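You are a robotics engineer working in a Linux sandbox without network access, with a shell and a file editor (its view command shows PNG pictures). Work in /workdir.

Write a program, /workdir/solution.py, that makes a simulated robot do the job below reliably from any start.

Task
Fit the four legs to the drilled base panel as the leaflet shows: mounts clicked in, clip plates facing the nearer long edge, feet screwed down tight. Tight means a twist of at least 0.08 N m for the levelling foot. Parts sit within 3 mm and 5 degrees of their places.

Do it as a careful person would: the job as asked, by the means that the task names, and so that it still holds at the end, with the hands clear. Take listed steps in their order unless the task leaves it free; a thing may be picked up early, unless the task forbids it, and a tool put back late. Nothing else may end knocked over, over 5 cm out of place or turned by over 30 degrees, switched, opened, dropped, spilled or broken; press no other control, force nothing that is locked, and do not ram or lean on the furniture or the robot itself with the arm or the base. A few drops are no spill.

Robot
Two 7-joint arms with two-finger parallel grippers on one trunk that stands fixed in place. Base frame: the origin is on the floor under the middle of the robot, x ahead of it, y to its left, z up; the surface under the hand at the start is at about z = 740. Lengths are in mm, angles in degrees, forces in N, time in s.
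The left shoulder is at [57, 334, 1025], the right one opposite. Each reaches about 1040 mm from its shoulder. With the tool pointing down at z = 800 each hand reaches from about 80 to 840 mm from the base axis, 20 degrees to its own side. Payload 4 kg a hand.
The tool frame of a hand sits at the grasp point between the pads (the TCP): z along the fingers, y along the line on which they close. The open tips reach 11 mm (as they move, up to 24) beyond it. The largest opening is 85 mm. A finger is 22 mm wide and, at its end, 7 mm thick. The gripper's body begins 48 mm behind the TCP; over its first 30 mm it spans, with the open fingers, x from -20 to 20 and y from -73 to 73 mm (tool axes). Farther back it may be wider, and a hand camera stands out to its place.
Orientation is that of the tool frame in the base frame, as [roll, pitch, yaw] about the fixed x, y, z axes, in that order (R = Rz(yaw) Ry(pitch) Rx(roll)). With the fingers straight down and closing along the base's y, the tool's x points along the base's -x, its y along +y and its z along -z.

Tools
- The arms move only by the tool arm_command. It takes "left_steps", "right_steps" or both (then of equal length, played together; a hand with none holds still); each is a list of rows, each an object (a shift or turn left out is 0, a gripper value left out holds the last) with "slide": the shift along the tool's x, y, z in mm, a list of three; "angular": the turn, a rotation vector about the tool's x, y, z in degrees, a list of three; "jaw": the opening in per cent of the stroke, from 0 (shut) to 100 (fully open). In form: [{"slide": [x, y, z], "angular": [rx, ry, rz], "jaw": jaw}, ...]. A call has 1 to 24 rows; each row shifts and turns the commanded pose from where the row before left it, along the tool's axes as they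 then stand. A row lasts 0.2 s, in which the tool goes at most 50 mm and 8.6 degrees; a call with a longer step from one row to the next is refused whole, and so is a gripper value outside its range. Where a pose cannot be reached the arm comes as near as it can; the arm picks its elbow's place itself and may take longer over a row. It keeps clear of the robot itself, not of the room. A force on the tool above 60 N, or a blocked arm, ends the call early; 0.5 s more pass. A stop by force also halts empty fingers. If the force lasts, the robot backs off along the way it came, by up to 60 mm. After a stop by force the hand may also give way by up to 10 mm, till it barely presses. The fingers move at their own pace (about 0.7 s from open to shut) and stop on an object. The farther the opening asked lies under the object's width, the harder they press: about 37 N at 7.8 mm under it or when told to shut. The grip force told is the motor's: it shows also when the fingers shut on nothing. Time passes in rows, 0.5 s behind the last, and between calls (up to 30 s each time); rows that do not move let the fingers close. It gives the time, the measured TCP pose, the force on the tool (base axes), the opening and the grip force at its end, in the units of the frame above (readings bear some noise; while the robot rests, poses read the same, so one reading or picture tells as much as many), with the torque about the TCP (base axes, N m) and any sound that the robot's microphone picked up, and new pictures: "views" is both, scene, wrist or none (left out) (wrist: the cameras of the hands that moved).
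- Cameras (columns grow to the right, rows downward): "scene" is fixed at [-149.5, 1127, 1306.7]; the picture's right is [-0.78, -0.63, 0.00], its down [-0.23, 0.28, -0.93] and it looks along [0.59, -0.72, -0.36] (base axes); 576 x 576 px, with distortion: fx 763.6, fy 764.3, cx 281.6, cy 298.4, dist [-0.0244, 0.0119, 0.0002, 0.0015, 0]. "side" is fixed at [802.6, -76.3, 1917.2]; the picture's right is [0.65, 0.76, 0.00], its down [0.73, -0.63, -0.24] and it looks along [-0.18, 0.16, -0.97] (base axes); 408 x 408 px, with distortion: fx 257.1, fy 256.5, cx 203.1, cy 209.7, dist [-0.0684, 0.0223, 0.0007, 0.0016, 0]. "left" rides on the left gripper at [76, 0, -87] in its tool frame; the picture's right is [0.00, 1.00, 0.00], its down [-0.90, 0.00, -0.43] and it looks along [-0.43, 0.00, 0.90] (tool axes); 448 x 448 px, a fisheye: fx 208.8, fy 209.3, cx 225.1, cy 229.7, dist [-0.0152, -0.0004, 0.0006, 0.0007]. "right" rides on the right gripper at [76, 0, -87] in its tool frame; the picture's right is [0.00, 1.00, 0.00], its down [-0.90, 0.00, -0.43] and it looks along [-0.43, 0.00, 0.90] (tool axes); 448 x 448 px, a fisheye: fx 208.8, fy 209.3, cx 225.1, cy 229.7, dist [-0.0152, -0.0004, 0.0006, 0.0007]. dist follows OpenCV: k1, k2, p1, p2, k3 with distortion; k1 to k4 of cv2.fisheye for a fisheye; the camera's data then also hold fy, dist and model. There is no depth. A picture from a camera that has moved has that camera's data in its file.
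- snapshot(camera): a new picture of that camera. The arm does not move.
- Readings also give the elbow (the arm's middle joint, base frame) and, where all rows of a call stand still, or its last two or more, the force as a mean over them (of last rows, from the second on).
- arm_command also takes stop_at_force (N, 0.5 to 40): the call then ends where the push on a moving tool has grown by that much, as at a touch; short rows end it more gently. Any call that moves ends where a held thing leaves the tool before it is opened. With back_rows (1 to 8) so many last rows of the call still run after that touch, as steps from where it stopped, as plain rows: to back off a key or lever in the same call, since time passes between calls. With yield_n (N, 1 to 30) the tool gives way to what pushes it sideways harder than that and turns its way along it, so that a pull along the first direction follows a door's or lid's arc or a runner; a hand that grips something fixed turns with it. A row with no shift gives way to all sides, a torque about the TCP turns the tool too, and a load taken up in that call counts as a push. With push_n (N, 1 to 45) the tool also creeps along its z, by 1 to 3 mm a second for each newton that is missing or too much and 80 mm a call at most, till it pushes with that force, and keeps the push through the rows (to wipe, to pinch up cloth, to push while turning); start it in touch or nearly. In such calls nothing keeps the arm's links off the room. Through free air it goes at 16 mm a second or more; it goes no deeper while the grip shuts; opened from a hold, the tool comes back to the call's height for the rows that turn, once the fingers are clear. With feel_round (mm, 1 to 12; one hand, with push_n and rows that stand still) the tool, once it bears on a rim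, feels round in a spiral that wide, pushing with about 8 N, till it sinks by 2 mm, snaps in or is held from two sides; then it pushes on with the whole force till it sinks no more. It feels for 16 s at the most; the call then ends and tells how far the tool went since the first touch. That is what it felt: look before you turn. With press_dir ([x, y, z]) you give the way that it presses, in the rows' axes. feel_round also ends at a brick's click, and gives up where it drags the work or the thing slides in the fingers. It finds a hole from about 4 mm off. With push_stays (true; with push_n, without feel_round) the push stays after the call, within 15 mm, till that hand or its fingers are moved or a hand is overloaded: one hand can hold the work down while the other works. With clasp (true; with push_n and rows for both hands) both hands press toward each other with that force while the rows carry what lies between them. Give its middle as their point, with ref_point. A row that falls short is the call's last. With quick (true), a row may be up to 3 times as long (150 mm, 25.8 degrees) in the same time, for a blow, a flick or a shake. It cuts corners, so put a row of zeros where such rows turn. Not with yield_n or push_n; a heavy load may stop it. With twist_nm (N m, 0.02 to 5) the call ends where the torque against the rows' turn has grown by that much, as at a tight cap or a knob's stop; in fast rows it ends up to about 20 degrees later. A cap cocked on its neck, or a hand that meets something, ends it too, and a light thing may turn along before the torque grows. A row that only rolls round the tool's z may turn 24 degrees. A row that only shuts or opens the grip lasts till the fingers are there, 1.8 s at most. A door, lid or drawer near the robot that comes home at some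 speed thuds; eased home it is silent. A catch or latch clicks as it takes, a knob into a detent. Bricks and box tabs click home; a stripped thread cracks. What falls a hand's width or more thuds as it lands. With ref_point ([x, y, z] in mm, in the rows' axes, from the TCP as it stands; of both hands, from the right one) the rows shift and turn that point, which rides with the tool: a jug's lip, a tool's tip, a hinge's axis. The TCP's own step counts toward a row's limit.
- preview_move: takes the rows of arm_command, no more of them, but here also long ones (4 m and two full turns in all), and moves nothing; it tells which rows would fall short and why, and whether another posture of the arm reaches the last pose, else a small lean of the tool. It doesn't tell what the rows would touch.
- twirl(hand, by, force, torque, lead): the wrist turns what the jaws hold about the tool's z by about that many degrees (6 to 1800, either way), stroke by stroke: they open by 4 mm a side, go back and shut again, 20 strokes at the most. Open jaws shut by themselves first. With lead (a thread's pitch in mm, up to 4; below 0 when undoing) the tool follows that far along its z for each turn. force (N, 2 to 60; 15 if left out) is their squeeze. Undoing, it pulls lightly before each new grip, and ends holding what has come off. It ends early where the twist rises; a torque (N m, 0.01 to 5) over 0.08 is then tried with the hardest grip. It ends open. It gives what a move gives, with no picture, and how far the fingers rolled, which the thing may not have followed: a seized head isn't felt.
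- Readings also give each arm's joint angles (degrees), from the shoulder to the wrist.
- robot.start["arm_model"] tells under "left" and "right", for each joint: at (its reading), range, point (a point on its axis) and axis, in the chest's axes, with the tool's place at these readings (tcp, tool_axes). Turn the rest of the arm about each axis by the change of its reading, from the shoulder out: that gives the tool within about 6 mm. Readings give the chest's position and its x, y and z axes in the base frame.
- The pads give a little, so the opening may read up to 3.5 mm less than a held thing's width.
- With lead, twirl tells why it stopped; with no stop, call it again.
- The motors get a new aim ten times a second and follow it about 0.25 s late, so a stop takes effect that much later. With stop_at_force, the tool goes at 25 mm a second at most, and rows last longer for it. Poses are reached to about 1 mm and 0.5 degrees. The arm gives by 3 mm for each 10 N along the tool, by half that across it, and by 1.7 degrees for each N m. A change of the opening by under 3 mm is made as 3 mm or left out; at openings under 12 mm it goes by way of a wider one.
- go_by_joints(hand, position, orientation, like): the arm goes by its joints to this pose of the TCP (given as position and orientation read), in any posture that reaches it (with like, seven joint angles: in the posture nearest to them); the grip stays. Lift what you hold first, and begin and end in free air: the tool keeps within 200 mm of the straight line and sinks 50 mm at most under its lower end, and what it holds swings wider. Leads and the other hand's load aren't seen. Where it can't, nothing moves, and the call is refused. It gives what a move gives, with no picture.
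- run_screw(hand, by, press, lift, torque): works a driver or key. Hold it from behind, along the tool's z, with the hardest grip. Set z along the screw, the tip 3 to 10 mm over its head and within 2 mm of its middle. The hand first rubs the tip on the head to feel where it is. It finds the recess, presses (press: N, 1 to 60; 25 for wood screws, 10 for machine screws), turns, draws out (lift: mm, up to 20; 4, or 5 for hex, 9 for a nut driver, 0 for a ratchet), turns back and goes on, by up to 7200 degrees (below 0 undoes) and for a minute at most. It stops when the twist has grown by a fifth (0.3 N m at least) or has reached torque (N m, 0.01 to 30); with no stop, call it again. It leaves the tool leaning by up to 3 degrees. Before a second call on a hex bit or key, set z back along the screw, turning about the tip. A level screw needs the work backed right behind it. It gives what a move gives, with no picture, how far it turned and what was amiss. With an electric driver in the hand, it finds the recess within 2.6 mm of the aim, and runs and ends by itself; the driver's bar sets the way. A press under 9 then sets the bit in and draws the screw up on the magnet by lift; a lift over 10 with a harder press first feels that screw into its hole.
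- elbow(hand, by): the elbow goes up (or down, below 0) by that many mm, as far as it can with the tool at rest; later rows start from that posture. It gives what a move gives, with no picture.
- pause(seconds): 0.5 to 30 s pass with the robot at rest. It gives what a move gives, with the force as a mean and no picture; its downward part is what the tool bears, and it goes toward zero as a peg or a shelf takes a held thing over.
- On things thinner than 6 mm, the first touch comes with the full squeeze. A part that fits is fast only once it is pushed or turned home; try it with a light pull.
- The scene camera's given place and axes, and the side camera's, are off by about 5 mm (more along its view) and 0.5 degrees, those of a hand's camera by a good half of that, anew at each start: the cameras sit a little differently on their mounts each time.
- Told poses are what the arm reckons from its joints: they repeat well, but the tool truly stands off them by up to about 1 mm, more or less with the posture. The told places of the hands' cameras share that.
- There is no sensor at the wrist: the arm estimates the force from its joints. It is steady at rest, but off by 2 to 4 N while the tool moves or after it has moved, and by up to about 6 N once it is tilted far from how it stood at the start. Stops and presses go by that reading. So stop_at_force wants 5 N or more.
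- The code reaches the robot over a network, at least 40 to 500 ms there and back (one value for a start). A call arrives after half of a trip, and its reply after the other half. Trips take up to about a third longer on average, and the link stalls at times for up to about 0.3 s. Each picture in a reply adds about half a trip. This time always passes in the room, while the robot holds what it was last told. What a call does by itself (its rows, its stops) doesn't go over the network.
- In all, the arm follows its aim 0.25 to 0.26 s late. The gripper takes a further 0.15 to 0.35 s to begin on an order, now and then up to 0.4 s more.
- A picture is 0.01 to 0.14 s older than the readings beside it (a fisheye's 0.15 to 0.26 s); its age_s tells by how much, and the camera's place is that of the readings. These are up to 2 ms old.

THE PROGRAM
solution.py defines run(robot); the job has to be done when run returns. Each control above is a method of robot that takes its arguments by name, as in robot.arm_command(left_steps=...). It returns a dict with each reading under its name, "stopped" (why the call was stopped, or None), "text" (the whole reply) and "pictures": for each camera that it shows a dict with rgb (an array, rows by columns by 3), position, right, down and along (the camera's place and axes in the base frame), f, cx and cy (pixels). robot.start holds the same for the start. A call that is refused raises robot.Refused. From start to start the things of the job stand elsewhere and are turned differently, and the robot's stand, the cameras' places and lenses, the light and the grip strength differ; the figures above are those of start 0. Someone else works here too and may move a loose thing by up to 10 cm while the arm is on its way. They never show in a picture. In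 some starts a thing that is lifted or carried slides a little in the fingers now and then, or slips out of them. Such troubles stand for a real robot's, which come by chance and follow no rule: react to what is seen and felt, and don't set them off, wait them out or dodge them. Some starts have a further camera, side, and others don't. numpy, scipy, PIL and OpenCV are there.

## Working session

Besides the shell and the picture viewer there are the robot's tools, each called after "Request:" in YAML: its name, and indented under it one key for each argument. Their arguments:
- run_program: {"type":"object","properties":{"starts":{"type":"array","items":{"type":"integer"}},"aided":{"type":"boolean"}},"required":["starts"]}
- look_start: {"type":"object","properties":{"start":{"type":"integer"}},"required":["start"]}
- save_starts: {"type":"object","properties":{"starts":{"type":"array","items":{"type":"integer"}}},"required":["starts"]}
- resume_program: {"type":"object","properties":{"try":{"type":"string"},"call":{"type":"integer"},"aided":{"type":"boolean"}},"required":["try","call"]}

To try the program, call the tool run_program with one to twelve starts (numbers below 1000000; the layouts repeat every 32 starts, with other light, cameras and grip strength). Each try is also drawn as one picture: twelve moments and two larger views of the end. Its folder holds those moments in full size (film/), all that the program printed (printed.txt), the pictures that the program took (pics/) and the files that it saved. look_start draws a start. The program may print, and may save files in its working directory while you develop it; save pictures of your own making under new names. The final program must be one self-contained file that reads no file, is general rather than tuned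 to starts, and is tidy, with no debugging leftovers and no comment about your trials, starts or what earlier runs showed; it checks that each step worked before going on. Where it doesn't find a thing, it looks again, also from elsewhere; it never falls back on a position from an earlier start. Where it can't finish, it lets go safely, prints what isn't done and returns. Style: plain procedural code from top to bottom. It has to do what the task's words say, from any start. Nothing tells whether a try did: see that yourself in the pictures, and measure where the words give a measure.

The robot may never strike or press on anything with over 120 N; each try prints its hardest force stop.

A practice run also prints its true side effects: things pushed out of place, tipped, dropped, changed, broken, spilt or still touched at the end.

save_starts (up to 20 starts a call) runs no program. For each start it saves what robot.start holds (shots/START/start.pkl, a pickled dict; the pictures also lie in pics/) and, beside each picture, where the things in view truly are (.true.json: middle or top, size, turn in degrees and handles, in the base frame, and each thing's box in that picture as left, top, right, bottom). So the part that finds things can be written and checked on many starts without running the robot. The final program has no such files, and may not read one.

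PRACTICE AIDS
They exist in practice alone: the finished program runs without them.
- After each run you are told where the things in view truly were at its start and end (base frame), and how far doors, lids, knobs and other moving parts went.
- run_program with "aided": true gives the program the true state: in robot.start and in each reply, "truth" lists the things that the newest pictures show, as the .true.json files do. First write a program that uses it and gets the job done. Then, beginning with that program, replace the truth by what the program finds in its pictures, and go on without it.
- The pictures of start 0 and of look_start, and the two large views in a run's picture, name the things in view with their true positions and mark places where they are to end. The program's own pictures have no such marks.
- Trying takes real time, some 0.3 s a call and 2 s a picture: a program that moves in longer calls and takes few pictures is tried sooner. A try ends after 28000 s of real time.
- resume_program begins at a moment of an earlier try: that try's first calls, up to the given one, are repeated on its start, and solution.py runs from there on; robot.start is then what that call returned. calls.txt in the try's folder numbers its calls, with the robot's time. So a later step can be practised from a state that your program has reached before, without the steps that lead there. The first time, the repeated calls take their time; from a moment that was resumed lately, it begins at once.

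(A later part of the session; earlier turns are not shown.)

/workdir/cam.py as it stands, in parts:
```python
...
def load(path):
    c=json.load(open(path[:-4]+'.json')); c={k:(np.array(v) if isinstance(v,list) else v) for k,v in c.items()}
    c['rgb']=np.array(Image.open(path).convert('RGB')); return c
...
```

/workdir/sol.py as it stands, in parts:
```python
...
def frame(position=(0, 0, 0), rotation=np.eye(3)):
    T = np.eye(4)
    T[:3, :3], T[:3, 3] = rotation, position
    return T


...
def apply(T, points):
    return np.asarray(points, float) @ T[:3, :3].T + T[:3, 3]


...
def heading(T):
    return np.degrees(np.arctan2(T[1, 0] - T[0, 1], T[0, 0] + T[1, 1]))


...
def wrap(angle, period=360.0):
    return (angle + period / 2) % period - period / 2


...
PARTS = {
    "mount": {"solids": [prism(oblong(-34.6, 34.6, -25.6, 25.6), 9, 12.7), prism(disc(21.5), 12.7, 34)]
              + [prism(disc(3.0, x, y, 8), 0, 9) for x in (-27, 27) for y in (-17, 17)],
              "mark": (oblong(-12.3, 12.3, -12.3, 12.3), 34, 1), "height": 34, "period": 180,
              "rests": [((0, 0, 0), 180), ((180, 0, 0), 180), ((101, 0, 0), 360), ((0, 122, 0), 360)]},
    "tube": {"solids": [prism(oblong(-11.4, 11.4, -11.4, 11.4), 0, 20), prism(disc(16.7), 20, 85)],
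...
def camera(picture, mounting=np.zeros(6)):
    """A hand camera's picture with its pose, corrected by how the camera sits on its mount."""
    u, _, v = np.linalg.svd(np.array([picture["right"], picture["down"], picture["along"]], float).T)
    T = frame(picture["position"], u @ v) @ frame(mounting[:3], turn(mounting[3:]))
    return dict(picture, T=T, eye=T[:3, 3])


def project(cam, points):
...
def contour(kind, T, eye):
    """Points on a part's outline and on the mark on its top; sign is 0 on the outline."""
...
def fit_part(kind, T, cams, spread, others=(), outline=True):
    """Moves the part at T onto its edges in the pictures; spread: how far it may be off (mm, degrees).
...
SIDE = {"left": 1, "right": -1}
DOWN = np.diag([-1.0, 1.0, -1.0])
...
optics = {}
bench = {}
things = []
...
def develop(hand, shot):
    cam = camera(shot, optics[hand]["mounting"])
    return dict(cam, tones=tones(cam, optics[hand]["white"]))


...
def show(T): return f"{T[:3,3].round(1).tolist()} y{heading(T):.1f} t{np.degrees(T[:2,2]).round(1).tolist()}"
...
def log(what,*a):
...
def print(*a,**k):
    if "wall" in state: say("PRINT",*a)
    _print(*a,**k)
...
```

```bash
cd /workdir && cat > tr.sh <<'EOF'
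#!/bin/bash
# tr.sh run from to
awk -v a=${2:-0} -v b=${3:-99999} '$1+0>=a && $1+0<=b' runs/$1/trace.txt | grep -v "  seed \[" | uniq | sed -e "s/'//g" -e 's/stop_at_force/saf/' -e 's/ \[\]$//' -e 's/, /,/g' -e 's/  */ /g' | cut -c1-${W:-200}
EOF
chmod +x tr.sh; ./tr.sh 010_start5 60 200; echo; ./tr.sh 010_start12 150 330 | grep -v things
```

```text
 69.1 calibrated right [ 0.16 -2.28 1.92 0.12 0.29 -0.02] [655.42 -23.76 756.07 0.07] [212. 201. 182.] 0.12566711842022968
 69.1 things 16 [(m,608,256),(m,504,278),(m,617,-300),(m,524,-308),(f,776,-304),(f,850,430),(f,716,-397),(f,695,477),(c,650,351),(t,687,-280),(c,612,-440),(c,491,-419),(t,930,336),(t,783,263),(c,520,4
 69.1 step mount far right 0
 69.1 plan direct 7.7 right [524.1,-308.8,740.5] y119.6 t[-0.0,-0.0] pitch 0 open 63 pick [ 524. -309. 778. -150. 0. -0. 0.] goal [ 744. -179. 785. -180. 0. 0. 0.]
 102.5 #18 pick mount [524.1,-308.8,740.5] y119.6 t[-0.0,-0.0] -> [524.2,-308.8,740.5] y120.1 t[-0.0,-0.1] 0.88
 109.7 r {saf: 12} [524.2,-309.3,777.8] [-179.9,0.1,30.2] F [0.6,0.1,-0.2] gap 63.1 q4 101.3 q7 2.5
 114.3 #19 aim
 114.3 hold mount [-0.5,0.0,-37.2] y-90.0 t[0.2,-0.1] -> [0.9,-0.8,-38.4] y-90.0 t[0.3,-0.0] 1.0
 114.3 seat mount [-0.1 -0.28 0. ] 4
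 117.4 r {saf: 8} [744.4,-179.8,797.8] [180.0,0.1,0.1] F [0.0,-0.5,-0.1] gap 42.6 q4 32.0 q7 -17.9
 117.4 at [-0.1,-0.1,3.3] y90.0 t[-0.2,0.0]
 119.2 r {push_n: 7} [744.6,-179.4,792.6] [-180.0,0.4,0.3] F [-3.9,-0.9,7.6] gap 42.6 q4 31.1 q7 -17.5
 119.2 at [-0.1,0.3,-1.9] y90.2 t[0.1,0.0]
 121.4 r {push_n: 20} [744.9,-179.3,792.3] [180.0,0.3,0.2] F [-10.7,-2.6,21.1] gap 42.6 q4 31.2 q7 -17.5
 121.4 at [0.3,0.4,-2.2] y90.1 t[0.0,0.0]
 123.6 r {push_n: 32} [744.9,-179.3,792.1] [180.0,0.1,0.1] F [-13.4,-4.1,32.8] gap 42.6 q4 31.6 q7 -17.7
 123.6 at [0.4,0.4,-2.4] y90.0 t[-0.2,0.0]
 125.9 r {push_n: 45} [745.3,-179.2,790.8] [180.0,0.0,0.1] F [-20.4,-5.2,45.9] gap 42.6 q4 31.6 q7 -17.7
 125.9 at [0.9,0.5,-3.7] y90.0 t[-0.3,0.0]
 125.9 PRINT far right leg,mount: the mount did not go home
 130.7 r {} [744.9,-180.6,855.8] [180.0,0.5,0.1] F [1.1,-0.3,-1.1] gap 57.4 q4 24.9 q7 -16.2 [heard: snap]
 153.4 things 16 [(m,608,256),(m,504,278),(f,850,430),(f,695,477),(c,650,351),(t,930,336),(t,783,263),(c,520,447),(f,776,-303),(f,716,-397),(m,617,-299),(m,742,-176),(t,850,-371),(c,612,-439),(t,687,-
 153.4 step mount far right 1
 153.4 plan direct 7.6 right [742.3,-176.5,754.9] y91.0 t[-0.0,-0.0] pitch 0 open 63 pick [ 742. -177. 793. -179. 0. -0. 0.] goal [ 744. -179. 785. -180. 0. 0. 0.]
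 173.8 #26 pick mount [742.3,-176.5,754.9] y91.0 t[-0.0,-0.0] -> [748.3,-178.0,754.5] y90.8 t[-0.0,-0.0] 0.94
 181.9 r {saf: 12} [748.8,-178.6,792.4] [-179.8,0.4,0.6] F [1.1,0.0,0.5] gap 63.1 q4 29.5 q7 -13.8
 185.8 r {} [733.8,-179.1,827.5] [-179.1,-10.0,-0.7] F [5.8,-0.1,-7.9] gap 42.9 q4 57.6 q7 -19.5 [stops so far: 1,stopped in row 5 (right hand): the arm was blocked; the commanded pose is now the meas
 185.8 PRINT far right leg,mount: the right arm did not get to its place (stopped in row 5 (right hand): the arm was blocked; the commanded pose is now the measured one)
 187.4 r {} [732.6,-178.6,829.2] [-178.9,-10.6,-0.7] F [0.7,0.1,-0.2] gap 57.4 q4 58.8 q7 -19.6 [stops so far: 1]
 189.3 r {} [733.7,-179.3,892.8] [-178.8,-10.0,-0.7] F [0.2,-0.3,-2.0] gap 57.4 q4 52.8 q7 -18.3 [stops so far: 1]
 190.5 r {} [733.6,-179.8,892.9] [-179.1,-9.8,-0.7] F [0.1,0.1,-1.5] gap 85.1 q4 52.3 q7 -18.4 [stops so far: 1]
 195.9 r {} [624.9,-238.6,985.1] [179.4,1.4,156.3] F [0.9,0.1,0.8] gap 85.1 q4 63.1 q7 128.5 [stops so far: 1]
 197.3 r {} [609.1,-246.8,984.8] [179.8,0.1,178.6] F [1.2,0.4,-0.5] gap 85.1 q4 65.5 q7 149.1 [stops so far: 1]
 199.7 r {} [630.1,-456.5,984.7] [-179.9,-0.2,157.5] F [0.7,0.9,-0.7] gap 85.1 q4 57.1 q7 152.7 [stops so far: 1]

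 150.9 r {push_n: 7} [513.9,-129.7,792.6] [-179.9,-10.0,0.6] F [-1.4,0.8,5.6] gap 42.3 q4 105.5 q7 -31.9
 150.9 at [-0.3,-0.0,-2.0] y90.2 t[-0.2,0.0]
 153.0 r {push_n: 20} [513.8,-129.9,785.0] [-179.8,-10.0,0.5] F [-6.1,-1.8,19.9] gap 42.3 q4 105.8 q7 -32.0 [heard: snap]
 153.0 at [-0.4,-0.2,-9.6] y90.1 t[-0.2,-0.1]
 158.6 #23 check
 158.6 step mount far left 0
 158.6 plan direct 4.4 left [516.1,313.3,738.1] y165.3 t[0.0,-0.0] pitch 0 open 63 pick [516. 313. 776. 75. 0. 0. 0.] goal [693. 182. 783. 180. 0. 0. 0.]
 165.3 #24 pick mount [516.1,313.3,738.1] y165.3 t[0.0,-0.0] -> [516.5,313.7,738.1] y165.1 t[0.0,-0.0] 0.91
 172.4 l {saf: 12} [515.9,314.0,775.3] [179.6,0.2,-105.1] F [0.9,-1.1,0.8] gap 63.3 q4 103.4 q7 91.7
 178.5 #25 aim
 178.5 hold mount [-0.3,-0.1,-38.2] y90.2 t[0.3,0.2] -> [-5.9,2.0,-38.5] y90.1 t[0.1,0.2] 0.47
 178.5 seat mount [0.23 0.07 0. ] 4
 181.5 l {saf: 8} [688.2,183.5,803.6] [-180.0,0.0,0.1] F [-0.1,-1.1,-0.3] gap 42.3 q4 56.5 q7 -4.9 [stopped in row 4 (left hand): the force on the tool changed by as much as was asked; the commanded p
 181.5 at [0.9,-0.2,10.9] y-89.8 t[-0.1,-0.2]
 183.2 l {push_n: 7} [689.4,183.2,803.3] [180.0,-0.3,0.1] F [-0.9,-1.1,6.8] gap 42.3 q4 56.6 q7 -4.9
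 183.2 at [2.3,-0.5,10.7] y-89.8 t[-0.4,-0.2]
 187.8 l {push_n: 12,feel_round: 3} [689.5,179.5,795.6] [-179.2,0.2,0.2] F [-0.6,1.4,0.3] gap 42.3 q4 55.3 q7 -6.0 [the left tool went since the first touch: [0.0,-3.6,-7.8],stopped in row 4 (left han
 187.8 at [2.1,-3.6,2.9] y-89.7 t[0.1,-1.0]
 187.8 PRINT far left leg,mount: the mount did not go into its seat
 213.0 step mount far left 1
 213.0 plan direct inf
 213.0 plan staging 6.4 left [808.1,382.1,737.7] y96.9 t[-0.0,-0.0] pitch 10 open 63 pick [806. 382. 776. 187. 1. -10. 0.] goal [573. 48. 793. 150. -5. -9. -0.]
 231.3 #32 pick mount [808.1,382.1,737.7] y96.9 t[-0.0,-0.0] -> [806.6,382.1,737.6] y97.2 t[0.0,-0.0] 0.97
 238.5 l {saf: 12} [804.3,381.1,775.5] [179.9,-9.8,7.0] F [-1.3,0.3,1.3] gap 63.3 q4 38.8 q7 4.0
 245.8 #33 stage
 245.8 hold mount [5.1,-0.0,-40.0] y-90.1 t[-10.0,0.0] -> [5.7,-1.2,-39.9] y-89.7 t[-9.7,0.5] 0.92
 248.3 l {saf: 6} [573.6,48.1,793.8] [180.0,-10.2,-29.9] F [-0.3,-0.8,2.7] gap 42.3 q4 87.8 q7 10.7
 252.8 plan direct inf
 252.8 plan staging 2.9 left [575.4,47.1,754.1] y60.0 t[0.0,0.0] pitch 0 open 63 pick [575. 47. 792. 150. 0. 0. 0.] goal [575. 47. 792. 150. 0. 0. 0.]
 259.5 #34 pick mount [575.4,47.1,754.1] y60.0 t[0.0,0.0] -> [575.9,48.2,754.1] y60.7 t[-0.0,-0.0] 0.93
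 282.1 step mount far left 2
 282.1 plan direct 8.6 left [578.6,56.4,754.0] y150.9 t[-0.0,0.0] pitch 0 open 63 pick [579. 56. 792. 61. -0. -0. -0.] goal [693. 182. 783. 180. 0. 0. 0.]
 317.5 #41 pick mount [578.6,56.4,754.0] y150.9 t[-0.0,0.0] -> [579.1,53.3,754.0] y150.4 t[-0.0,-0.0] 0.26
```

```bash
cd /workdir && ./tr.sh 010_start1 205 330; echo; grep -A6 "pick tube" runs/010_start17/trace.txt | head -12 | cut -c1-200; python - <<'EOF'
import pickle
L=pickle.load(open('runs/010_start0/log.pkl','rb'))
print(L['log'][19]['truth'][:3])
EOF
```

```text
 205.6 l {push_n: 32} [518.0,229.1,784.9] [-180.0,0.0,-90.1] F [-9.2,1.1,32.6] gap 42.3 q4 101.2 q7 83.2 [heard: snap]
 205.6 at [-0.2,0.5,-9.1] y89.9 t[-0.1,0.1]
 211.0 #29 check
 211.0 step tube near left 0
 211.0 plan direct 3.8 left [585.8,577.3,739.9] y49.9 t[0.0,-0.0] pitch 0 open 54 pick [586. 577. 816. 230. 0. 0. 0.] goal [518. 230. 837. 180. 0. 0. 0.]
 216.3 #30 pick tube [585.8,577.3,739.9] y49.9 t[0.0,-0.0] -> [585.9,577.8,739.9] y51.0 t[0.0,-0.0] 0.97
 222.1 l {saf: 12} [586.1,577.9,815.3] [179.9,0.0,51.0] F [1.4,0.2,3.2] gap 54.4 q4 75.3 q7 -1.5
 226.4 l {} [469.5,284.0,876.1] [-179.9,-0.4,7.9] F [0.9,-0.3,1.0] gap 0.0 q4 108.9 q7 6.3 [stopped in row 12 (left hand): the held thing left the tool; the commanded pose is now the measured one]
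 226.4 PRINT near left leg,tube: the part slipped out of the fingers
 251.8 things 16 [(f,859,-254),(f,691,-423),(t,464,-433),(c,617,-299),(c,582,-389),(t,720,-244),(f,678,398),(t,592,428,90),(f,858,511),(c,644,510),(c,476,534),(t,774,446)]
 251.8 step tube near left 1
 251.8 plan direct 8.4 left [774.1,446.3,739.5] y11.5 t[-0.1,0.0] pitch 5 open 54 pick [773. 446. 815. 192. 1. -5. 0.] goal [517. 230. 837. 180. -0. -5. -0.]
 263.0 #37 pick tube [774.1,446.3,739.5] y11.5 t[-0.1,0.0] -> [773.3,446.8,739.4] y11.2 t[-0.0,0.0] 0.97
 268.7 l {saf: 12} [772.8,446.5,815.7] [179.9,-5.0,11.5] F [1.0,-0.4,1.6] gap 54.4 q4 35.6 q7 7.4
 273.9 #38 aim
 273.9 hold tube [6.3,-0.1,-76.5] y179.7 t[-5.0,0.1] -> [2.5,0.0,-76.5] y-179.8 t[-2.7,0.8] 0.72
 273.9 seat tube [ 0.34 -0.07 -8.95] 0.9284159501404635
 277.0 l {saf: 8} [516.8,230.9,860.5] [179.1,-2.8,-0.1] F [-0.1,0.1,2.9] gap 34.0 q4 102.0 q7 9.5
 277.0 at [0.0,-0.0,28.5] y0.1 t[-0.1,0.1]
 278.8 l {push_n: 7} [517.7,230.6,854.3] [178.9,-3.3,0.0] F [2.0,-0.8,3.2] gap 34.0 q4 102.7 q7 10.0
 278.8 at [1.6,-0.6,22.3] y0.2 t[-0.6,0.3]
 280.9 l {push_n: 8} [516.9,230.7,843.0] [179.1,-3.0,-0.1] F [1.6,0.6,1.1] gap 34.0 q4 103.1 q7 10.5
 280.9 at [0.4,-0.2,11.0] y0.1 t[-0.3,0.1]
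 283.1 l {push_n: 12} [517.0,230.7,837.3] [179.1,-3.0,-0.1] F [0.5,-1.5,9.6] gap 34.0 q4 103.5 q7 10.8
 283.1 at [0.5,-0.2,5.3] y0.1 t[-0.3,0.1]
 288.2 #39 check
 288.2 step tube far left 0
 288.2 plan direct inf
 288.2 plan staging inf
 288.2 PRINT far left leg,tube: no tube was found that can be gripped
 311.4 things 17 [(f,859,-254),(f,691,-423),(t,464,-433),(c,617,-299),(c,582,-389),(t,720,-244),(f,677,398),(f,858,512),(t,592,427,90),(c,476,533),(c,643,510),(c,522,237)]
 311.4 step tube far left 1
 311.4 plan direct inf
 311.4 plan staging inf
 311.4 PRINT far left leg,tube: no tube was found that can be gripped

 231.6 #30 pick tube [687.1, 322.4, 739.3] y26.2 t[0.0, -0.0] -> [686.7, 322.9, 739.3] y27.9 t[0.1, -0.0] 0.8
 231.6   seed [700.71 276.5  755.37] 0.53 None
 231.6   seed [704.71 288.5  739.37] 0.34 None
 231.6   seed [680.71 280.49 755.37] 0.29 ('foot', '[719.8, 256.4, 782.0] y-92.2 t[-57.3, 2.2]', 0.6, np.float64(0.92))
 231.6 PRINT near left leg, tube: things are not where they were
 253.7   seed [672.65 424.49 739.37] 0.86 ('foot', '[672.7, 421.2, 739.0] y-0.6 t[0.0, -0.0]', 0.98, np.float64(0.74))
 253.7   seed [828.6  552.55 739.37] 0.85 ('foot', '[822.2, 548.9, 739.6] y0.1 t[-0.0, -0.0]', 0.98, np.float64(0.75))
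--
 274.1 #37 pick tube [687.0, 322.2, 739.0] y22.4 t[-0.0, 0.0] -> [686.7, 322.9, 739.1] y26.5 t[-0.0, -0.0] 0.75
 274.1   seed [696.71 276.5  755.37] 0.51 ('tube', '[703.6, 249.9, 755.3] y-1.0 t[-0.0, -0.0]', 0.53, np.float64(0.78))
 274.1   seed [700.71 288.5  739.37] 0.25 None
 274.1 PRINT near left leg, tube: things are not where they were
[{'name': 'leg tube', 'centre': [746.0, 508.0, 782.0], 'size': [34.0, 34.0, 85.0], 'yaw': -77.0, 'tilt': 0, 'foot_top_z': [740.0, 825.0]}, {'name': 'kickboard clip', 'centre': [472.0, 449.0, 748.0], 'size': [46.0, 49.0, 16.0], 'yaw': -113.0, 'tilt': 0, 'foot_top_z': [740.0, 756.0]}, {'name': 'leg tube', 'centre': [789.0, -480.0, 782.0], 'size': [34.0, 34.0, 85.0], 'yaw': -68.0, 'tilt': 0, 'foot_top_z': [740.0, 825.0]}]
```

```bash
cd /workdir && cat showlog.py; cat > ov.py <<'EOF'
import pickle, sys, cv2, numpy as np, importlib
import sol
from sol import *
def load(run):
    L=pickle.load(open(f'runs/{run}/log.pkl','rb'))
    sol.optics.clear(); sol.optics.update(L['optics']); sol.bench.clear(); sol.bench.update(L['bench'])
    return L['log']
def camof(e): return sol.develop(e['hand'],e)
def draw(cam,items,centre=None,half=None,scale=2):
    im=cv2.resize(cam['rgb'],None,fx=scale,fy=scale,interpolation=cv2.INTER_CUBIC).copy()
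    for kind,T,col in items:
        p=contour(kind,T,cam['eye'])[0]
        for u,v in (project(cam,p)+0.5)*scale-0.5:
            if 0<=u<im.shape[1] and 0<=v<im.shape[0]: im[int(round(v))%im.shape[0],int(round(u))%im.shape[1]]=col
    if centre is not None:
        u,v=(project(cam,centre)*scale).astype(int); h=half*scale
        im=np.pad(im,((h,h),(h,h),(0,0)))[max(v,0):max(v,0)+2*h,max(u,0):max(u,0)+2*h]
    return im
def save(name,ims,cols=3):
    H=max(i.shape[0] for i in ims); W=max(i.shape[1] for i in ims)
    ims=[np.pad(i,((0,H-i.shape[0]),(0,W-i.shape[1]),(0,0))) for i in ims]
    while len(ims)%cols: ims.append(np.zeros_like(ims[0]))
    cv2.imwrite('v/'+name+'.png',np.vstack([np.hstack(ims[i:i+cols]) for i in range(0,len(ims),cols)])[...,::-1])
def label(im,t):
    im=np.ascontiguousarray(im); cv2.putText(im,t,(3,14),0,0.5,(255,255,0),1); return im
EOF
python - <<'EOF'
from ov import *
ims=[]
for run,ks in (('010_start12',[24,25,33]),('010_start0',[19,22,25])):
    L=load(run)
    for k in ks:
        e=L[k]; cam=camof(e)
        if e['tag']=='pick': items=[(e['info'][0],e['info'][2],(0,255,0))]
        else: items=[(e['info'][0],e['tool']@e['info'][1],(255,0,0))]
        ims.append(label(draw(cam,items,scale=1),f'{run} {k}'))
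        print(run,k,e['tag'],show(items[0][1]),[ (t['centre'],t['yaw'],t['tilt']) for t in e['truth'] if np.linalg.norm(np.array(t['centre'])-items[0][1][:3,3])<40])
save('a',ims)
EOF
```

```text
import pickle,sys,numpy as np,cv2
from PIL import Image
def sheet(L,out='v/a.png',cols=4,crop=(124,130,324,370),Z=2,g=0.7):
    ims=[]
    for i,d in L:
        im=(255*(d['rgb'][crop[1]:crop[3],crop[0]:crop[2]]/255.)**g).astype(np.uint8)
        im=cv2.resize(im,None,fx=Z,fy=Z,interpolation=cv2.INTER_CUBIC)
        t=d['tag']; cv2.putText(im,f"{i} {d['hand'][0]} {t if isinstance(t,str) or t is None else t[:2]}",(3,14),0,0.5,(255,255,0),1); ims.append(im)
    while len(ims)%cols: ims.append(0*ims[0])
    Image.fromarray(np.vstack([np.hstack(ims[i:i+cols]) for i in range(0,len(ims),cols)])).save(out)
010_start12 24 pick [516.5, 313.7, 738.1] y165.1 t[0.0, -0.0] [([516.0, 311.0, 757.0], -15.0, 0)]
010_start12 25 aim [622.9, 182.5, 773.1] y-90.2 t[0.0, 0.1] [([625.0, 182.0, 781.0], 90.0, 0)]
010_start12 33 stage [574.5, 46.8, 767.6] y60.0 t[0.3, 0.3] [([575.0, 47.0, 788.0], 61.0, 0)]
010_start0 19 aim [622.8, -131.2, 776.5] y90.1 t[-0.1, -0.1] [([623.0, -131.0, 794.0], 90.0, 0)]
010_start0 22 aim [516.7, -201.0, 776.2] y-90.1 t[-0.2, -0.1] [([517.0, -202.0, 793.0], 90.0, 0)]
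010_start0 25 aim [622.7, 180.7, 773.5] y89.6 t[-0.1, -0.1] [([623.0, 181.0, 792.0], -90.0, 0)]
```

View /workdir/v/a.png

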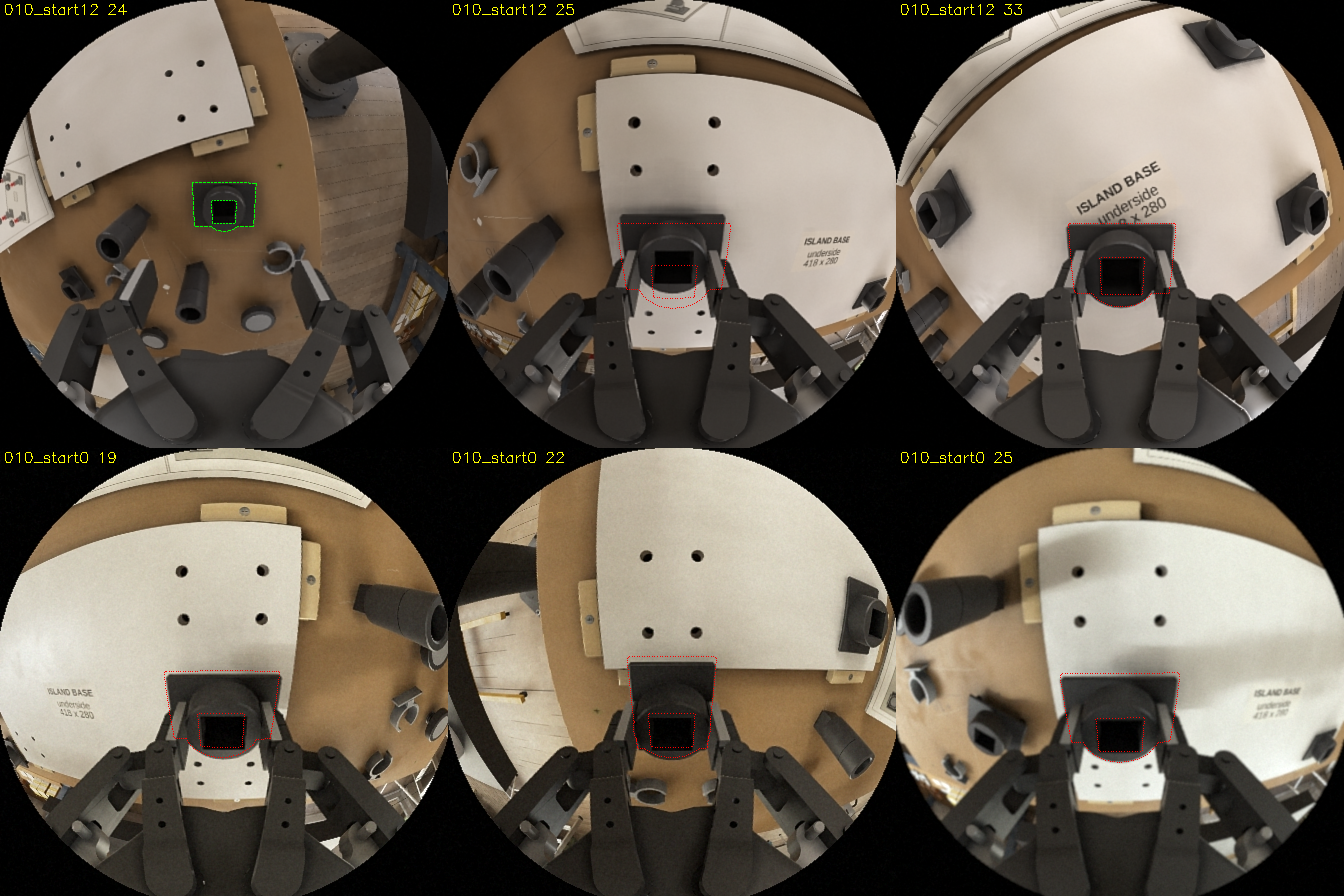

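```bash
cd /workdir && cat > t20.py <<'EOF'
from ov import *
NM={'mount':'leg mount','tube':'leg tube','clip':'kickboard clip','foot':'levelling foot'}
CEN={'mount':(0,0,17),'tube':(0,0,42.5),'clip':(6.7,0,8),'foot':(0,0,15)}
def truth_near(e,kind,T):
    c=apply(T,CEN[kind]); ts=[t for t in e['truth'] if t['name']==NM[kind]]
    t=min(ts,key=lambda t:np.linalg.norm(np.array(t['centre'])-c)); return t,c
if __name__=='__main__':
  for s in sys.argv[1:]:
    L=load(s)
    print(s,{h:(sol.optics[h]['mounting'].round(2).tolist(),sol.optics[h]['panel'].round(1).tolist()) for h in SIDE})
    for k,e in enumerate(L):
        if e['tag']=='aim':
            cam=camof(e); kind,hold,place=e['info']; sol.things[:]=[]
            R=(e['tool']@frame(rotation=DOWN))[:3,:3]
            T0=e['tool']@hold; t,c0=truth_near(e,kind,T0)
            T1,q=fit_part(kind,T0,[cam],(2.5,2.5,0.7,1,1,8)); c1=apply(T1,CEN[kind])
            T2,q2=fit_part(kind,T1,[cam],(3,3,3,1,1,8)); c2=apply(T2,CEN[kind])
            tc=np.array(t['centre'])
            p=L[k-1]; tp,cp=truth_near(p,kind,p['info'][2]); Rp=(p['tool']@frame(rotation=DOWN))[:3,:3]
            print(k,e['hand'][0],kind[0],'pick',((cp-tp['centre'])@Rp).round(1),'prior',((c0-tc)@R).round(1),'meas',((c1-tc)@R).round(1),round(q,2),'free',((c2-tc)@R).round(1),'yaw',round(wrap(heading(T1)-t['yaw']-90*(kind=='clip'),PARTS[kind]['period']),1),round(wrap(heading(T0)-t['yaw']-90*(kind=='clip'),PARTS[kind]['period']),1))
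EOF
OMP_NUM_THREADS=1 python t20.py 010_start0 010_start1 010_start12 010_start17 010_start23 2>&1 | sed 's/  */ /g'
```

```text
010_start0 {'left': ([1.1, -2.14, 4.24, -0.16, 0.17, 0.05], [603.3, 25.3, 754.3, -0.2]), 'right': ([1.29, 0.48, 0.67, 0.23, 0.13, -0.09], [604.8, 23.3, 756.3, -0.0])}
19 r m pick [-0.2 1.8 -0.1] prior [ 0.2 0.3 -0.5] meas [ 2.3 1.7 -0.5] 1.0 free [ 2.4 1.8 -0.6] yaw 0.1 0.1
22 r m pick [-1.9 0.8 0.6] prior [-1. -0.3 0.1] meas [ 2.5 -0.2 -0.3] 0.99 free [ 2.8 -0.2 -0.8] yaw -0.2 -0.1
25 l m pick [-0.2 1.3 -1.3] prior [ 0.3 0.3 -1.5] meas [ 2.7 -0.4 -2.8] 1.0 free [ 3.7 -0.4 -4.2] yaw -0.6 -0.4
010_start1 {'left': ([-2.07, 1.74, -4.45, -0.41, 0.39, 0.1], [604.6, 74.3, 755.5, -0.1]), 'right': ([0.25, 2.98, -6.16, 0.25, 0.17, 0.09], [605.6, 74.4, 755.9, 0.1])}
19 r m pick [-1.3 0.2 -0.2] prior [-1.3 -0.2 -0.3] meas [-0. 1. -0.8] 0.97 free [ 0.5 1. -1.5] yaw 0.4 0.1
22 r m pick [ 0.5 1.1 -0.1] prior [ 0.6 0.3 -0.3] meas [ 0.3 2.1 -0.7] 0.97 free [ 0.5 2.1 -1.2] yaw 0.6 0.2
25 l m pick [-1.4 0.2 -0.6] prior [-1.1 -0.2 -0.2] meas [ 1.8 0.2 -0.8] 0.96 free [ 2.4 0.2 -1.7] yaw -0.5 0.0
28 l m pick [-1.6 0.5 -0.2] prior [-1.3 -0.3 -0.4] meas [ 0.2 0.2 -1. ] 0.97 free [ 0.6 0.2 -1.6] yaw -0.1 -0.1
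38 l t pick [ 0.8 0.1 -0. ] prior [ 1.2 0. -1.1] meas [-0.8 0.7 -1. ] 0.72 free [-1. 0.6 -0.6] yaw 1.4 0.9
010_start12 {'left': ([0.72, 0.36, -1.14, -0.13, 0.06, -0.21], [605.1, 26.5, 754.1, 0.1]), 'right': ([2.47, -1.07, 0.86, 0.02, -0.17, -0.09], [603.2, 25.3, 754.5, 0.0])}
19 r m pick [ 2. 0.2 -1.5] prior [ 1.5 0.4 -1.6] meas [ 3. 0.6 -2. ] 0.99 free [ 3.3 0.6 -2.6] yaw -0.1 -0.2
22 r m pick [ 1.8 0.9 -1.6] prior [ 2.4 -0.2 -1.3] meas [ 2.3 0.1 -1.5] 0.88 free [ 2.7 0.1 -2. ] yaw -0.2 -0.0
25 l m pick [ 2.7 0.2 -1.9] prior [ 2.2 -0.4 9.1] meas [-3.5 1.6 8.8] 0.47 free [ 0.4 -1.4 -2.3] yaw -0.3 -0.2
49 l m pick [-2.3 -1.9 4.7] prior [-1.5 0.3 4. ] meas [-1.3 -0.4 1.3] 0.85 free [ 1. -0.5 -2.5] yaw -0.1 0.1
010_start17 {'left': ([-2.18, 0.77, 4.31, -0.36, 0.18, -0.3], [605.8, 76.2, 755.4, -0.0]), 'right': ([1.95, -0.06, 5.54, 0.13, 0.21, -0.16], [603.8, 76.7, 755.3, 0.1])}
19 r m pick [ 0.1 -1. -0.6] prior [ 0.3 -0.9 -0.7] meas [ 1.7 -1.9 -1.7] 1.0 free [ 2.4 -2. -2.7] yaw 0.3 0.4
22 r m pick [ 1. -2. -0.8] prior [ 0.1 0.3 -0.4] meas [-0.7 -0.7 -1.2] 0.99 free [-0.5 -0.8 -1.6] yaw 0.1 0.0
25 l m pick [ 0.5 -1.5 -0.4] prior [ 0.5 0.1 -0. ] meas [-0.4 0.4 -0.9] 1.0 free [ 0.1 0.4 -1.6] yaw -0.2 -0.2
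28 l m pick [-0.4 -1.2 -0.4] prior [ 0.2 0.5 -0.4] meas [ 0.9 -0.9 -1.2] 0.9 free [ 1.5 -0.9 -2.1] yaw 0.0 0.6
010_start23 {'left': ([-0.83, -0.36, -4.64, 0.08, 0.36, 0.13], [604.6, 126.5, 756.3, 0.0]), 'right': ([1.63, 1.42, 0.43, -0.19, 0.08, 0.12], [603.6, 124.4, 755.8, 0.2])}
19 r m pick [ 1.3 0.4 -0.1] prior [ 1.1 -0.3 -0.6] meas [ 1.9 0.7 -1.2] 0.99 free [ 2.4 0.7 -2. ] yaw 0.7 0.3
22 r m pick [ 0.9 -0.5 0. ] prior [0.8 0.2 0. ] meas [ 1.5 -0.1 -0.5] 0.99 free [ 1.8 -0.1 -1. ] yaw 0.6 0.2
25 l m pick [-0.8 -1.3 1. ] prior [-0.1 -0.3 1.4] meas [ 1.4 -1.4 0.4] 0.98 free [ 2.3 -1.4 -0.9] yaw 0.1 0.1
28 l m pick [ 0.4 -0.1 0.2] prior [-0.1 -0.4 0. ] meas [-0.5 -1. -0.2] 0.91 free [-0.4 -0.9 -0.5] yaw -0.2 -0.2
31 l t pick [ 1.4 -0.6 0.9] prior [ 0.5 -0.3 0.8] meas [ 0.7 -1. 0.7] 0.82 free [ 1. -1. 0.2] yaw -0.1 0.1
34 l t pick [-0.5 -1.2 0.3] prior [-0.4 -0.4 0.1] meas [ 1.4 -1.3 0.4] 0.77 free [-0.1 -1.3 3.2] yaw 0.0 0.1
37 r t pick [0.7 0.2 0.5] prior [ 0.3 -0.5 0.5] meas [1.2 0.4 0.9] 0.74 free [-0.1 0.4 3.2] yaw -1.5 -1.6
42 r t pick [ 0.6 -0. 0.2] prior [ 1.4 -0.4 0.1] meas [1.3 0.5 0.5] 0.77 free [-0. 0.5 3.2] yaw 0.1 1.3
45 r c pick [ 1.4 0.1 -0. ] prior [ 1.8 -0.6 -0. ] meas [ 1.5 0.2 -0.4] 0.74 free [ 1.9 0.2 -1. ] yaw 179.8 179.6
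48 r c pick [1.3 0.4 0.2] prior [0. 0.4 0.4] meas [0.7 1.2 0.3] 0.49 free [ 1. 1.4 -0.1] yaw 174.1 -179.0
51 l c pick [ 0.4 -2. -0.3] prior [ 0.5 -0.8 -0.2] meas [ 0.9 -1.3 -0.1] 0.72 free [ 0.9 -1.4 -0.1] yaw -179.4 -179.0
54 l c pick [1.3 1.4 0.2] prior [ 1.1 -0.6 0.5] meas [ 1.2 -1.7 0.4] 0.7 free [ 2. -2.2 -0.4] yaw 178.4 -179.1
57 l f pick [-0.9 -0.7 0.2] prior [-1.3 -0.4 -0. ] meas [ 1.3 -1.1 0. ] 1.0 free [ 1.5 -1.1 -0.2] yaw -5.6 -6.0
60 l f pick [ 0.9 -1. -0.5] prior [ 0.8 -0.1 -0.9] meas [ 2.3 -1.2 -0.4] 0.97 free [ 1.9 -1.3 0.1] yaw -4.9 -5.9
63 r f pick [ 1.3 -0.2 0.5] prior [ 0.9 -0.1 0.7] meas [1.2 0.4 0.4] 0.99 free [ 1.6 0.4 -0.1] yaw 0.3 1.0
66 r f pick [ 1. -0.5 0.3] prior [ 1.3 -0.3 0. ] meas [ 1.4 0.1 -0.3] 1.0 free [ 1.8 0.1 -0.8] yaw 4.7 3.5
```

```bash
cd /workdir && python - <<'EOF'
from ov import *
ims=[]
for run,k in (('010_start0',3),('010_start23',12)):
    L=load(run); e=L[k]
    im=(255*(e['rgb'][240:448,0:448]/255.)**0.55).astype(np.uint8)
    ims.append(cv2.resize(im,None,fx=3,fy=3,interpolation=cv2.INTER_CUBIC))
save('a',ims,1)
EOF
```

```text
(no output)
```

View /workdir/v/a.png

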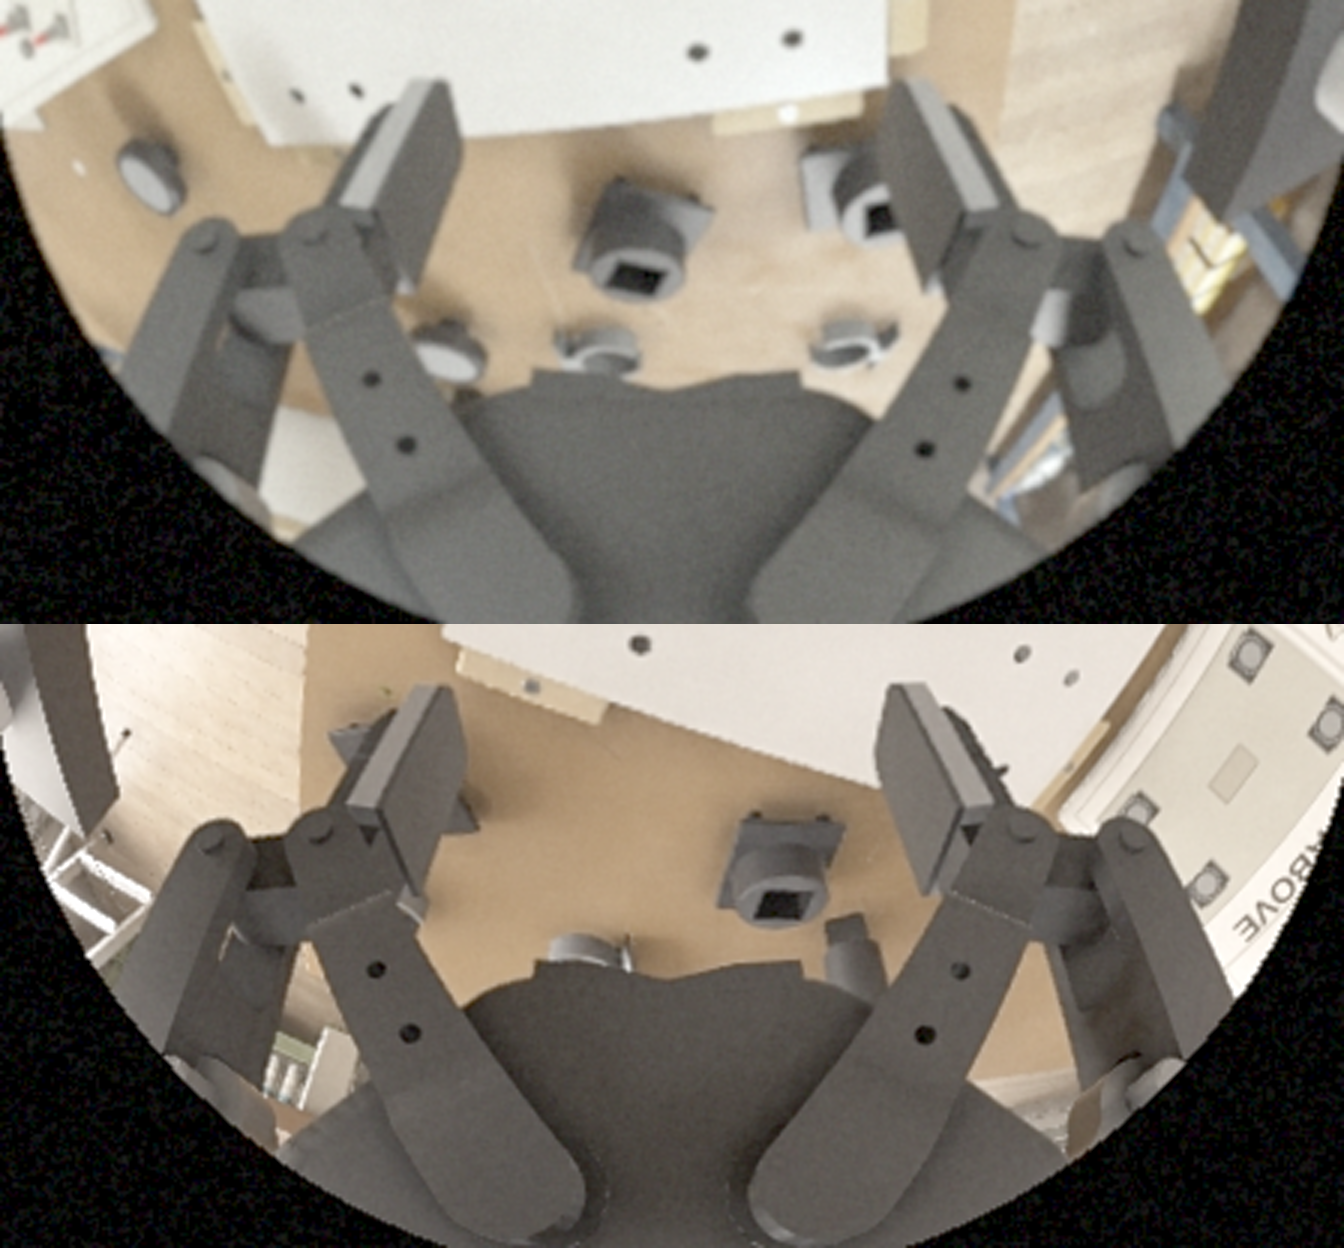

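```bash
cd /workdir && OMP_NUM_THREADS=1 python - <<'EOF' | sed 's/  */ /g'
from ov import *
for run in ('010_start0','010_start23'):
    L=load(run)
    for k,e in enumerate(L):
        if k<12 or e['tag'] in('aim',) :
            M=np.linalg.inv(e['tool'])@camera(e)['T']
            print(run[4:],k,e['hand'][0],e['tag'],M[:3,3].round(2),Rotation.from_matrix(M[:3,:3]).as_euler('xyz',degrees=True).round(2),e.get('age_s'))
print([k for k in e.keys()])
EOF
```

```text
start0 0 l station [ 77.58 0.39 -86.4 ] [-25.45 0.06 90.12] 0.177
start0 1 l station [ 77.54 0.51 -85.83] [-25.55 0.06 90.18] 0.173
start0 2 l station [ 77.36 0.36 -86.13] [-25.43 -0.02 90.14] 0.174
start0 3 l station [ 76.01 1.46 -86.34] [-25.5 0. 90.15] 0.166
start0 4 l station [ 75.33 -0.16 -86.4 ] [-25.48 -0.06 90.09] 0.158
start0 5 l station [ 76.49 -1.22 -85.96] [-25.48 -0.02 90.08] 0.16
start0 6 l station [ 74.66 -0.29 -86.67] [-25.48 0.03 90.13] 0.164
start0 7 l station [ 74.72 -0.3 -86.81] [-25.46 -0.02 90.1 ] 0.172
start0 8 l station [ 75.18 -0.4 -86.99] [-25.46 0.06 90.15] 0.171
start0 9 r station [ 76.89 -1.37 -86.43] [-25.52 0.02 90.12] 0.2
start0 10 r station [ 76.35 -1.35 -86.44] [-25.5 0.06 90.11] 0.195
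start0 11 r station [ 76.85 -1.44 -86.53] [-25.45 -0. 90.17] 0.195
start0 19 r aim [ 75.45 0.95 -87.07] [-25.45 -0.03 90.04] 0.188
start0 22 r aim [ 75.05 -0.36 -86.31] [-25.47 -0.02 90.16] 0.178
start0 25 l aim [ 75. -0.39 -85.9 ] [-25.49 -0.09 90.15] 0.154
start23 0 l station [ 76.81 1. -86.46] [-25.51 -0.04 89.95] 0.169
start23 1 l station [ 76.21 0.9 -86.27] [-25.51 -0.01 89.93] 0.198
start23 2 l station [ 76.55 1.01 -86.2 ] [-25.45 0. 89.98] 0.193
start23 3 l station [ 75.18 0.19 -86.43] [-25.45 -0.07 89.94] 0.195
start23 4 l station [ 75.8 -0.89 -86.17] [-25.49 0. 89.96] 0.173
start23 5 l station [ 77.01 -0.68 -86.2 ] [-25.5 0.02 89.91] 0.175
start23 6 l station [ 76.01 -1.29 -86.43] [-25.43 0.04 89.98] 0.197
start23 7 l station [ 75.71 -0.61 -86.51] [-25.42 -0.03 89.94] 0.176
start23 8 l station [ 75.95 -1.14 -86.87] [-25.43 -0.02 89.94] 0.188
start23 9 r station [ 77.39 -0.13 -86.4 ] [-25.52 0.03 89.98] 0.223
start23 10 r station [ 77.32 -0.22 -86.44] [-25.56 -0.02 89.97] 0.226
start23 11 r station [ 77.5 -0.05 -86.73] [-25.51 0. 89.94] 0.228
start23 19 r aim [ 75.29 0.53 -86.47] [-25.47 -0.05 89.91] 0.237
start23 22 r aim [ 75.95 -0.85 -86.53] [-25.48 -0. 89.91] 0.218
start23 25 l aim [ 75.96 -1.02 -86.09] [-25.46 0.01 89.92] 0.175
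start23 28 l aim [ 77.15 -0.62 -86.33] [-25.49 0.01 89.92] 0.188
start23 31 l aim [ 75.85 -0.73 -86.1 ] [-25.48 -0.02 89.93] 0.169
start23 34 l aim [ 75.9 -1.07 -86.13] [-25.49 0.03 89.92] 0.182
start23 37 r aim [ 75.3 0.59 -86.24] [-25.43 -0.02 89.94] 0.232
start23 42 r aim [ 75.55 0.45 -86.43] [-25.52 0.02 89.93] 0.209
start23 45 r aim [ 75.24 0.53 -86.37] [-25.47 -0.01 89.99] 0.231
start23 48 r aim [ 75.05 0.4 -86.33] [-25.42 0.05 89.92] 0.217
start23 51 l aim [ 75.7 -0.48 -86.04] [-25.45 -0.04 89.91] 0.186
start23 54 l aim [ 75.9 -0.67 -86.16] [-25.5 -0. 89.92] 0.186
start23 57 l aim [ 75.66 -0.63 -86.46] [-25.48 0.03 89.94] 0.188
start23 60 l aim [ 76.21 -1.15 -86.84] [-25.46 -0.01 89.93] 0.178
start23 63 r aim [ 75.18 -0.13 -86.54] [-25.52 0.07 89.93] 0.212
start23 66 r aim [ 75.1 -0.15 -86.29] [-25.43 0.05 89.92] 0.219
['position', 'right', 'down', 'along', 'f', 'cx', 'cy', 'fy', 'dist', 'model', 'age_s', 'rgb', 'tool', 'gap', 'hand', 'tag', 'info', 'time', 'truth', 'things']
```

```bash
cd /workdir && OMP_NUM_THREADS=1 python - <<'EOF' | sed 's/  */ /g'
from ov import *
for s in (0,1,5,12,17,23):
    S=pickle.load(open(f'shots/{s}/start.pkl','rb'))
    for h in SIDE:
        T=frame(S[h+'_position'],Rotation.from_euler('xyz',S[h+'_orientation'],degrees=True).as_matrix())
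        M=np.linalg.inv(T)@camera(S['pictures'][h])['T']
        print(s,h,M[:3,3].round(2),Rotation.from_matrix(M[:3,:3]).as_euler('xyz',degrees=True).round(2))
for run in ('010_start0','010_start23'):
    L=load(run)
    for k,e in enumerate(L):
        if k<18 or e['tag'] in('aim',) and k<40:
            d=np.array(e['position'])-apply(e['tool'],(76,0,-87))
            print(run[4:],k,e['hand'][0],e['tag'],e['tool'][:3,3].round(),d.round(2))
EOF
```

```text
0 left [ 77.45 0.4 -86.24] [-25.44 0.02 90.15]
0 right [ 77. -1.3 -86.6] [-25.51 0.05 90.14]
1 left [ 76.5 -1.1 -86. ] [-25.53 -0.02 89.96]
1 right [ 75.2 -0.7 -86.2] [-25.49 0. 89.99]
5 left [ 75.45 -0.82 -86.07] [-25.54 -0.04 90.07]
5 right [ 75.2 1.1 -86.2] [-25.51 0. 90.03]
12 left [ 76.4 1.5 -85.9] [-25.47 0.01 89.97]
12 right [ 77.4 0.2 -86.3] [-25.44 0.07 89.98]
17 left [ 75.9 0.9 -86.3] [-25.52 0.08 90.03]
17 right [ 77.3 0.87 -86.4 ] [-25.49 0.15 90. ]
23 left [ 76.8 0.95 -86.5 ] [-25.49 -0.02 89.95]
23 right [ 77.15 -0.5 -86.43] [-25.46 -0.02 89.91]
start0 0 l station [565. 270. 985.] [-1.59 0.31 -0.6 ]
start0 1 l station [584. 481. 986.] [-1.61 -0.23 -1.16]
start0 2 l station [535. 160. 858.] [-1.28 0.59 -0.87]
start0 3 l station [535. 161. 860.] [-1.44 0.23 -0.66]
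start0 4 l station [535. 161. 860.] [-0.64 0.27 -0.6 ]
start0 5 l station [605. 140. 860.] [-1.13 0.68 -1.03]
start0 6 l station [696. 141. 871.] [-1.04 0.37 -0.87]
start0 7 l station [744. 301. 949.] [-1. 0.34 -0.81]
start0 8 l station [735. 470. 951.] [-0.77 0.25 -0.42]
start0 9 r station [ 566. -230. 985.] [-0.87 -1.39 -0.56]
start0 10 r station [ 585. -440. 984.] [-0.82 -1.12 -0.57]
start0 11 r station [ 534. -119. 861.] [-0.48 -1.61 -0.47]
start0 12 r station [ 536. -120. 861.] [-0.59 -0.65 -0.56]
start0 13 r station [ 535. -118. 860.] [-0.53 -1.27 -0.67]
start0 14 r station [ 605. -100. 860.] [-0.43 -1.64 -0.66]
start0 15 r station [695. -99. 870.] [ 0.23 -0.93 -0.55]
start0 16 r station [ 745. -261. 949.] [-0.23 -0.89 -0.17]
start0 17 r station [ 735. -429. 950.] [ 0.09 -1.15 -0.32]
start0 19 r aim [ 623. -131. 814.] [-0.55 -0.95 0.07]
start0 22 r aim [ 517. -201. 814.] [-0.36 -0.94 -0.7 ]
start0 25 l aim [623. 181. 811.] [-1. 0.39 -1.1 ]
start23 0 l station [559. 371. 985.] [-1.04 0.77 -0.53]
start23 1 l station [578. 581. 985.] [-0.69 0.6 -0.73]
start23 2 l station [528. 262. 861.] [-0.59 0.99 -0.8 ]
start23 3 l station [529. 261. 859.] [-0.21 0.81 -0.57]
start23 4 l station [530. 261. 860.] [-0.22 0.88 -0.83]
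start23 5 l station [599. 242. 861.] [-0.68 1. -0.8 ]
start23 6 l station [688. 240. 870.] [ 0.22 1.25 -0.61]
start23 7 l station [740. 402. 949.] [-0.07 0.6 -0.57]
start23 8 l station [728. 571. 950.] [-0.37 1.08 -0.14]
start23 9 r station [ 560. -129. 985.] [-1.34 -0.41 -0.6 ]
start23 10 r station [ 578. -340. 985.] [-1.34 0.03 -0.57]
start23 11 r station [530. -18. 859.] [-1.36 -0.64 -0.26]
start23 12 r station [530. -19. 860.] [-1.29 -0.05 -0.3 ]
start23 13 r station [529. -18. 860.] [-0.55 -0.02 -0.3 ]
start23 14 r station [598. 1. 861.] [-1.11 -0.52 -0.7 ]
start23 15 r station [689. 1. 869.] [-0.61 -0.15 -0.51]
start23 16 r station [ 739. -160. 950.] [-0.5 -0.29 -0.52]
start23 17 r station [ 730. -328. 949.] [-0.52 -0.01 -0.14]
start23 19 r aim [622. -30. 814.] [-0.7 -0.53 -0.53]
start23 22 r aim [ 515. -101. 814.] [-0.85 -0.05 -0.47]
start23 25 l aim [622. 280. 813.] [-0.06 1.02 -0.9 ]
start23 28 l aim [517. 211. 814.] [-0.62 1.15 -0.67]
start23 31 l aim [447. 281. 877.] [-0.14 0.73 -0.9 ]
start23 34 l aim [622. 281. 877.] [-0.1 1.07 -0.86]
start23 37 r aim [446. -30. 876.] [-0.69 -0.6 -0.76]
```

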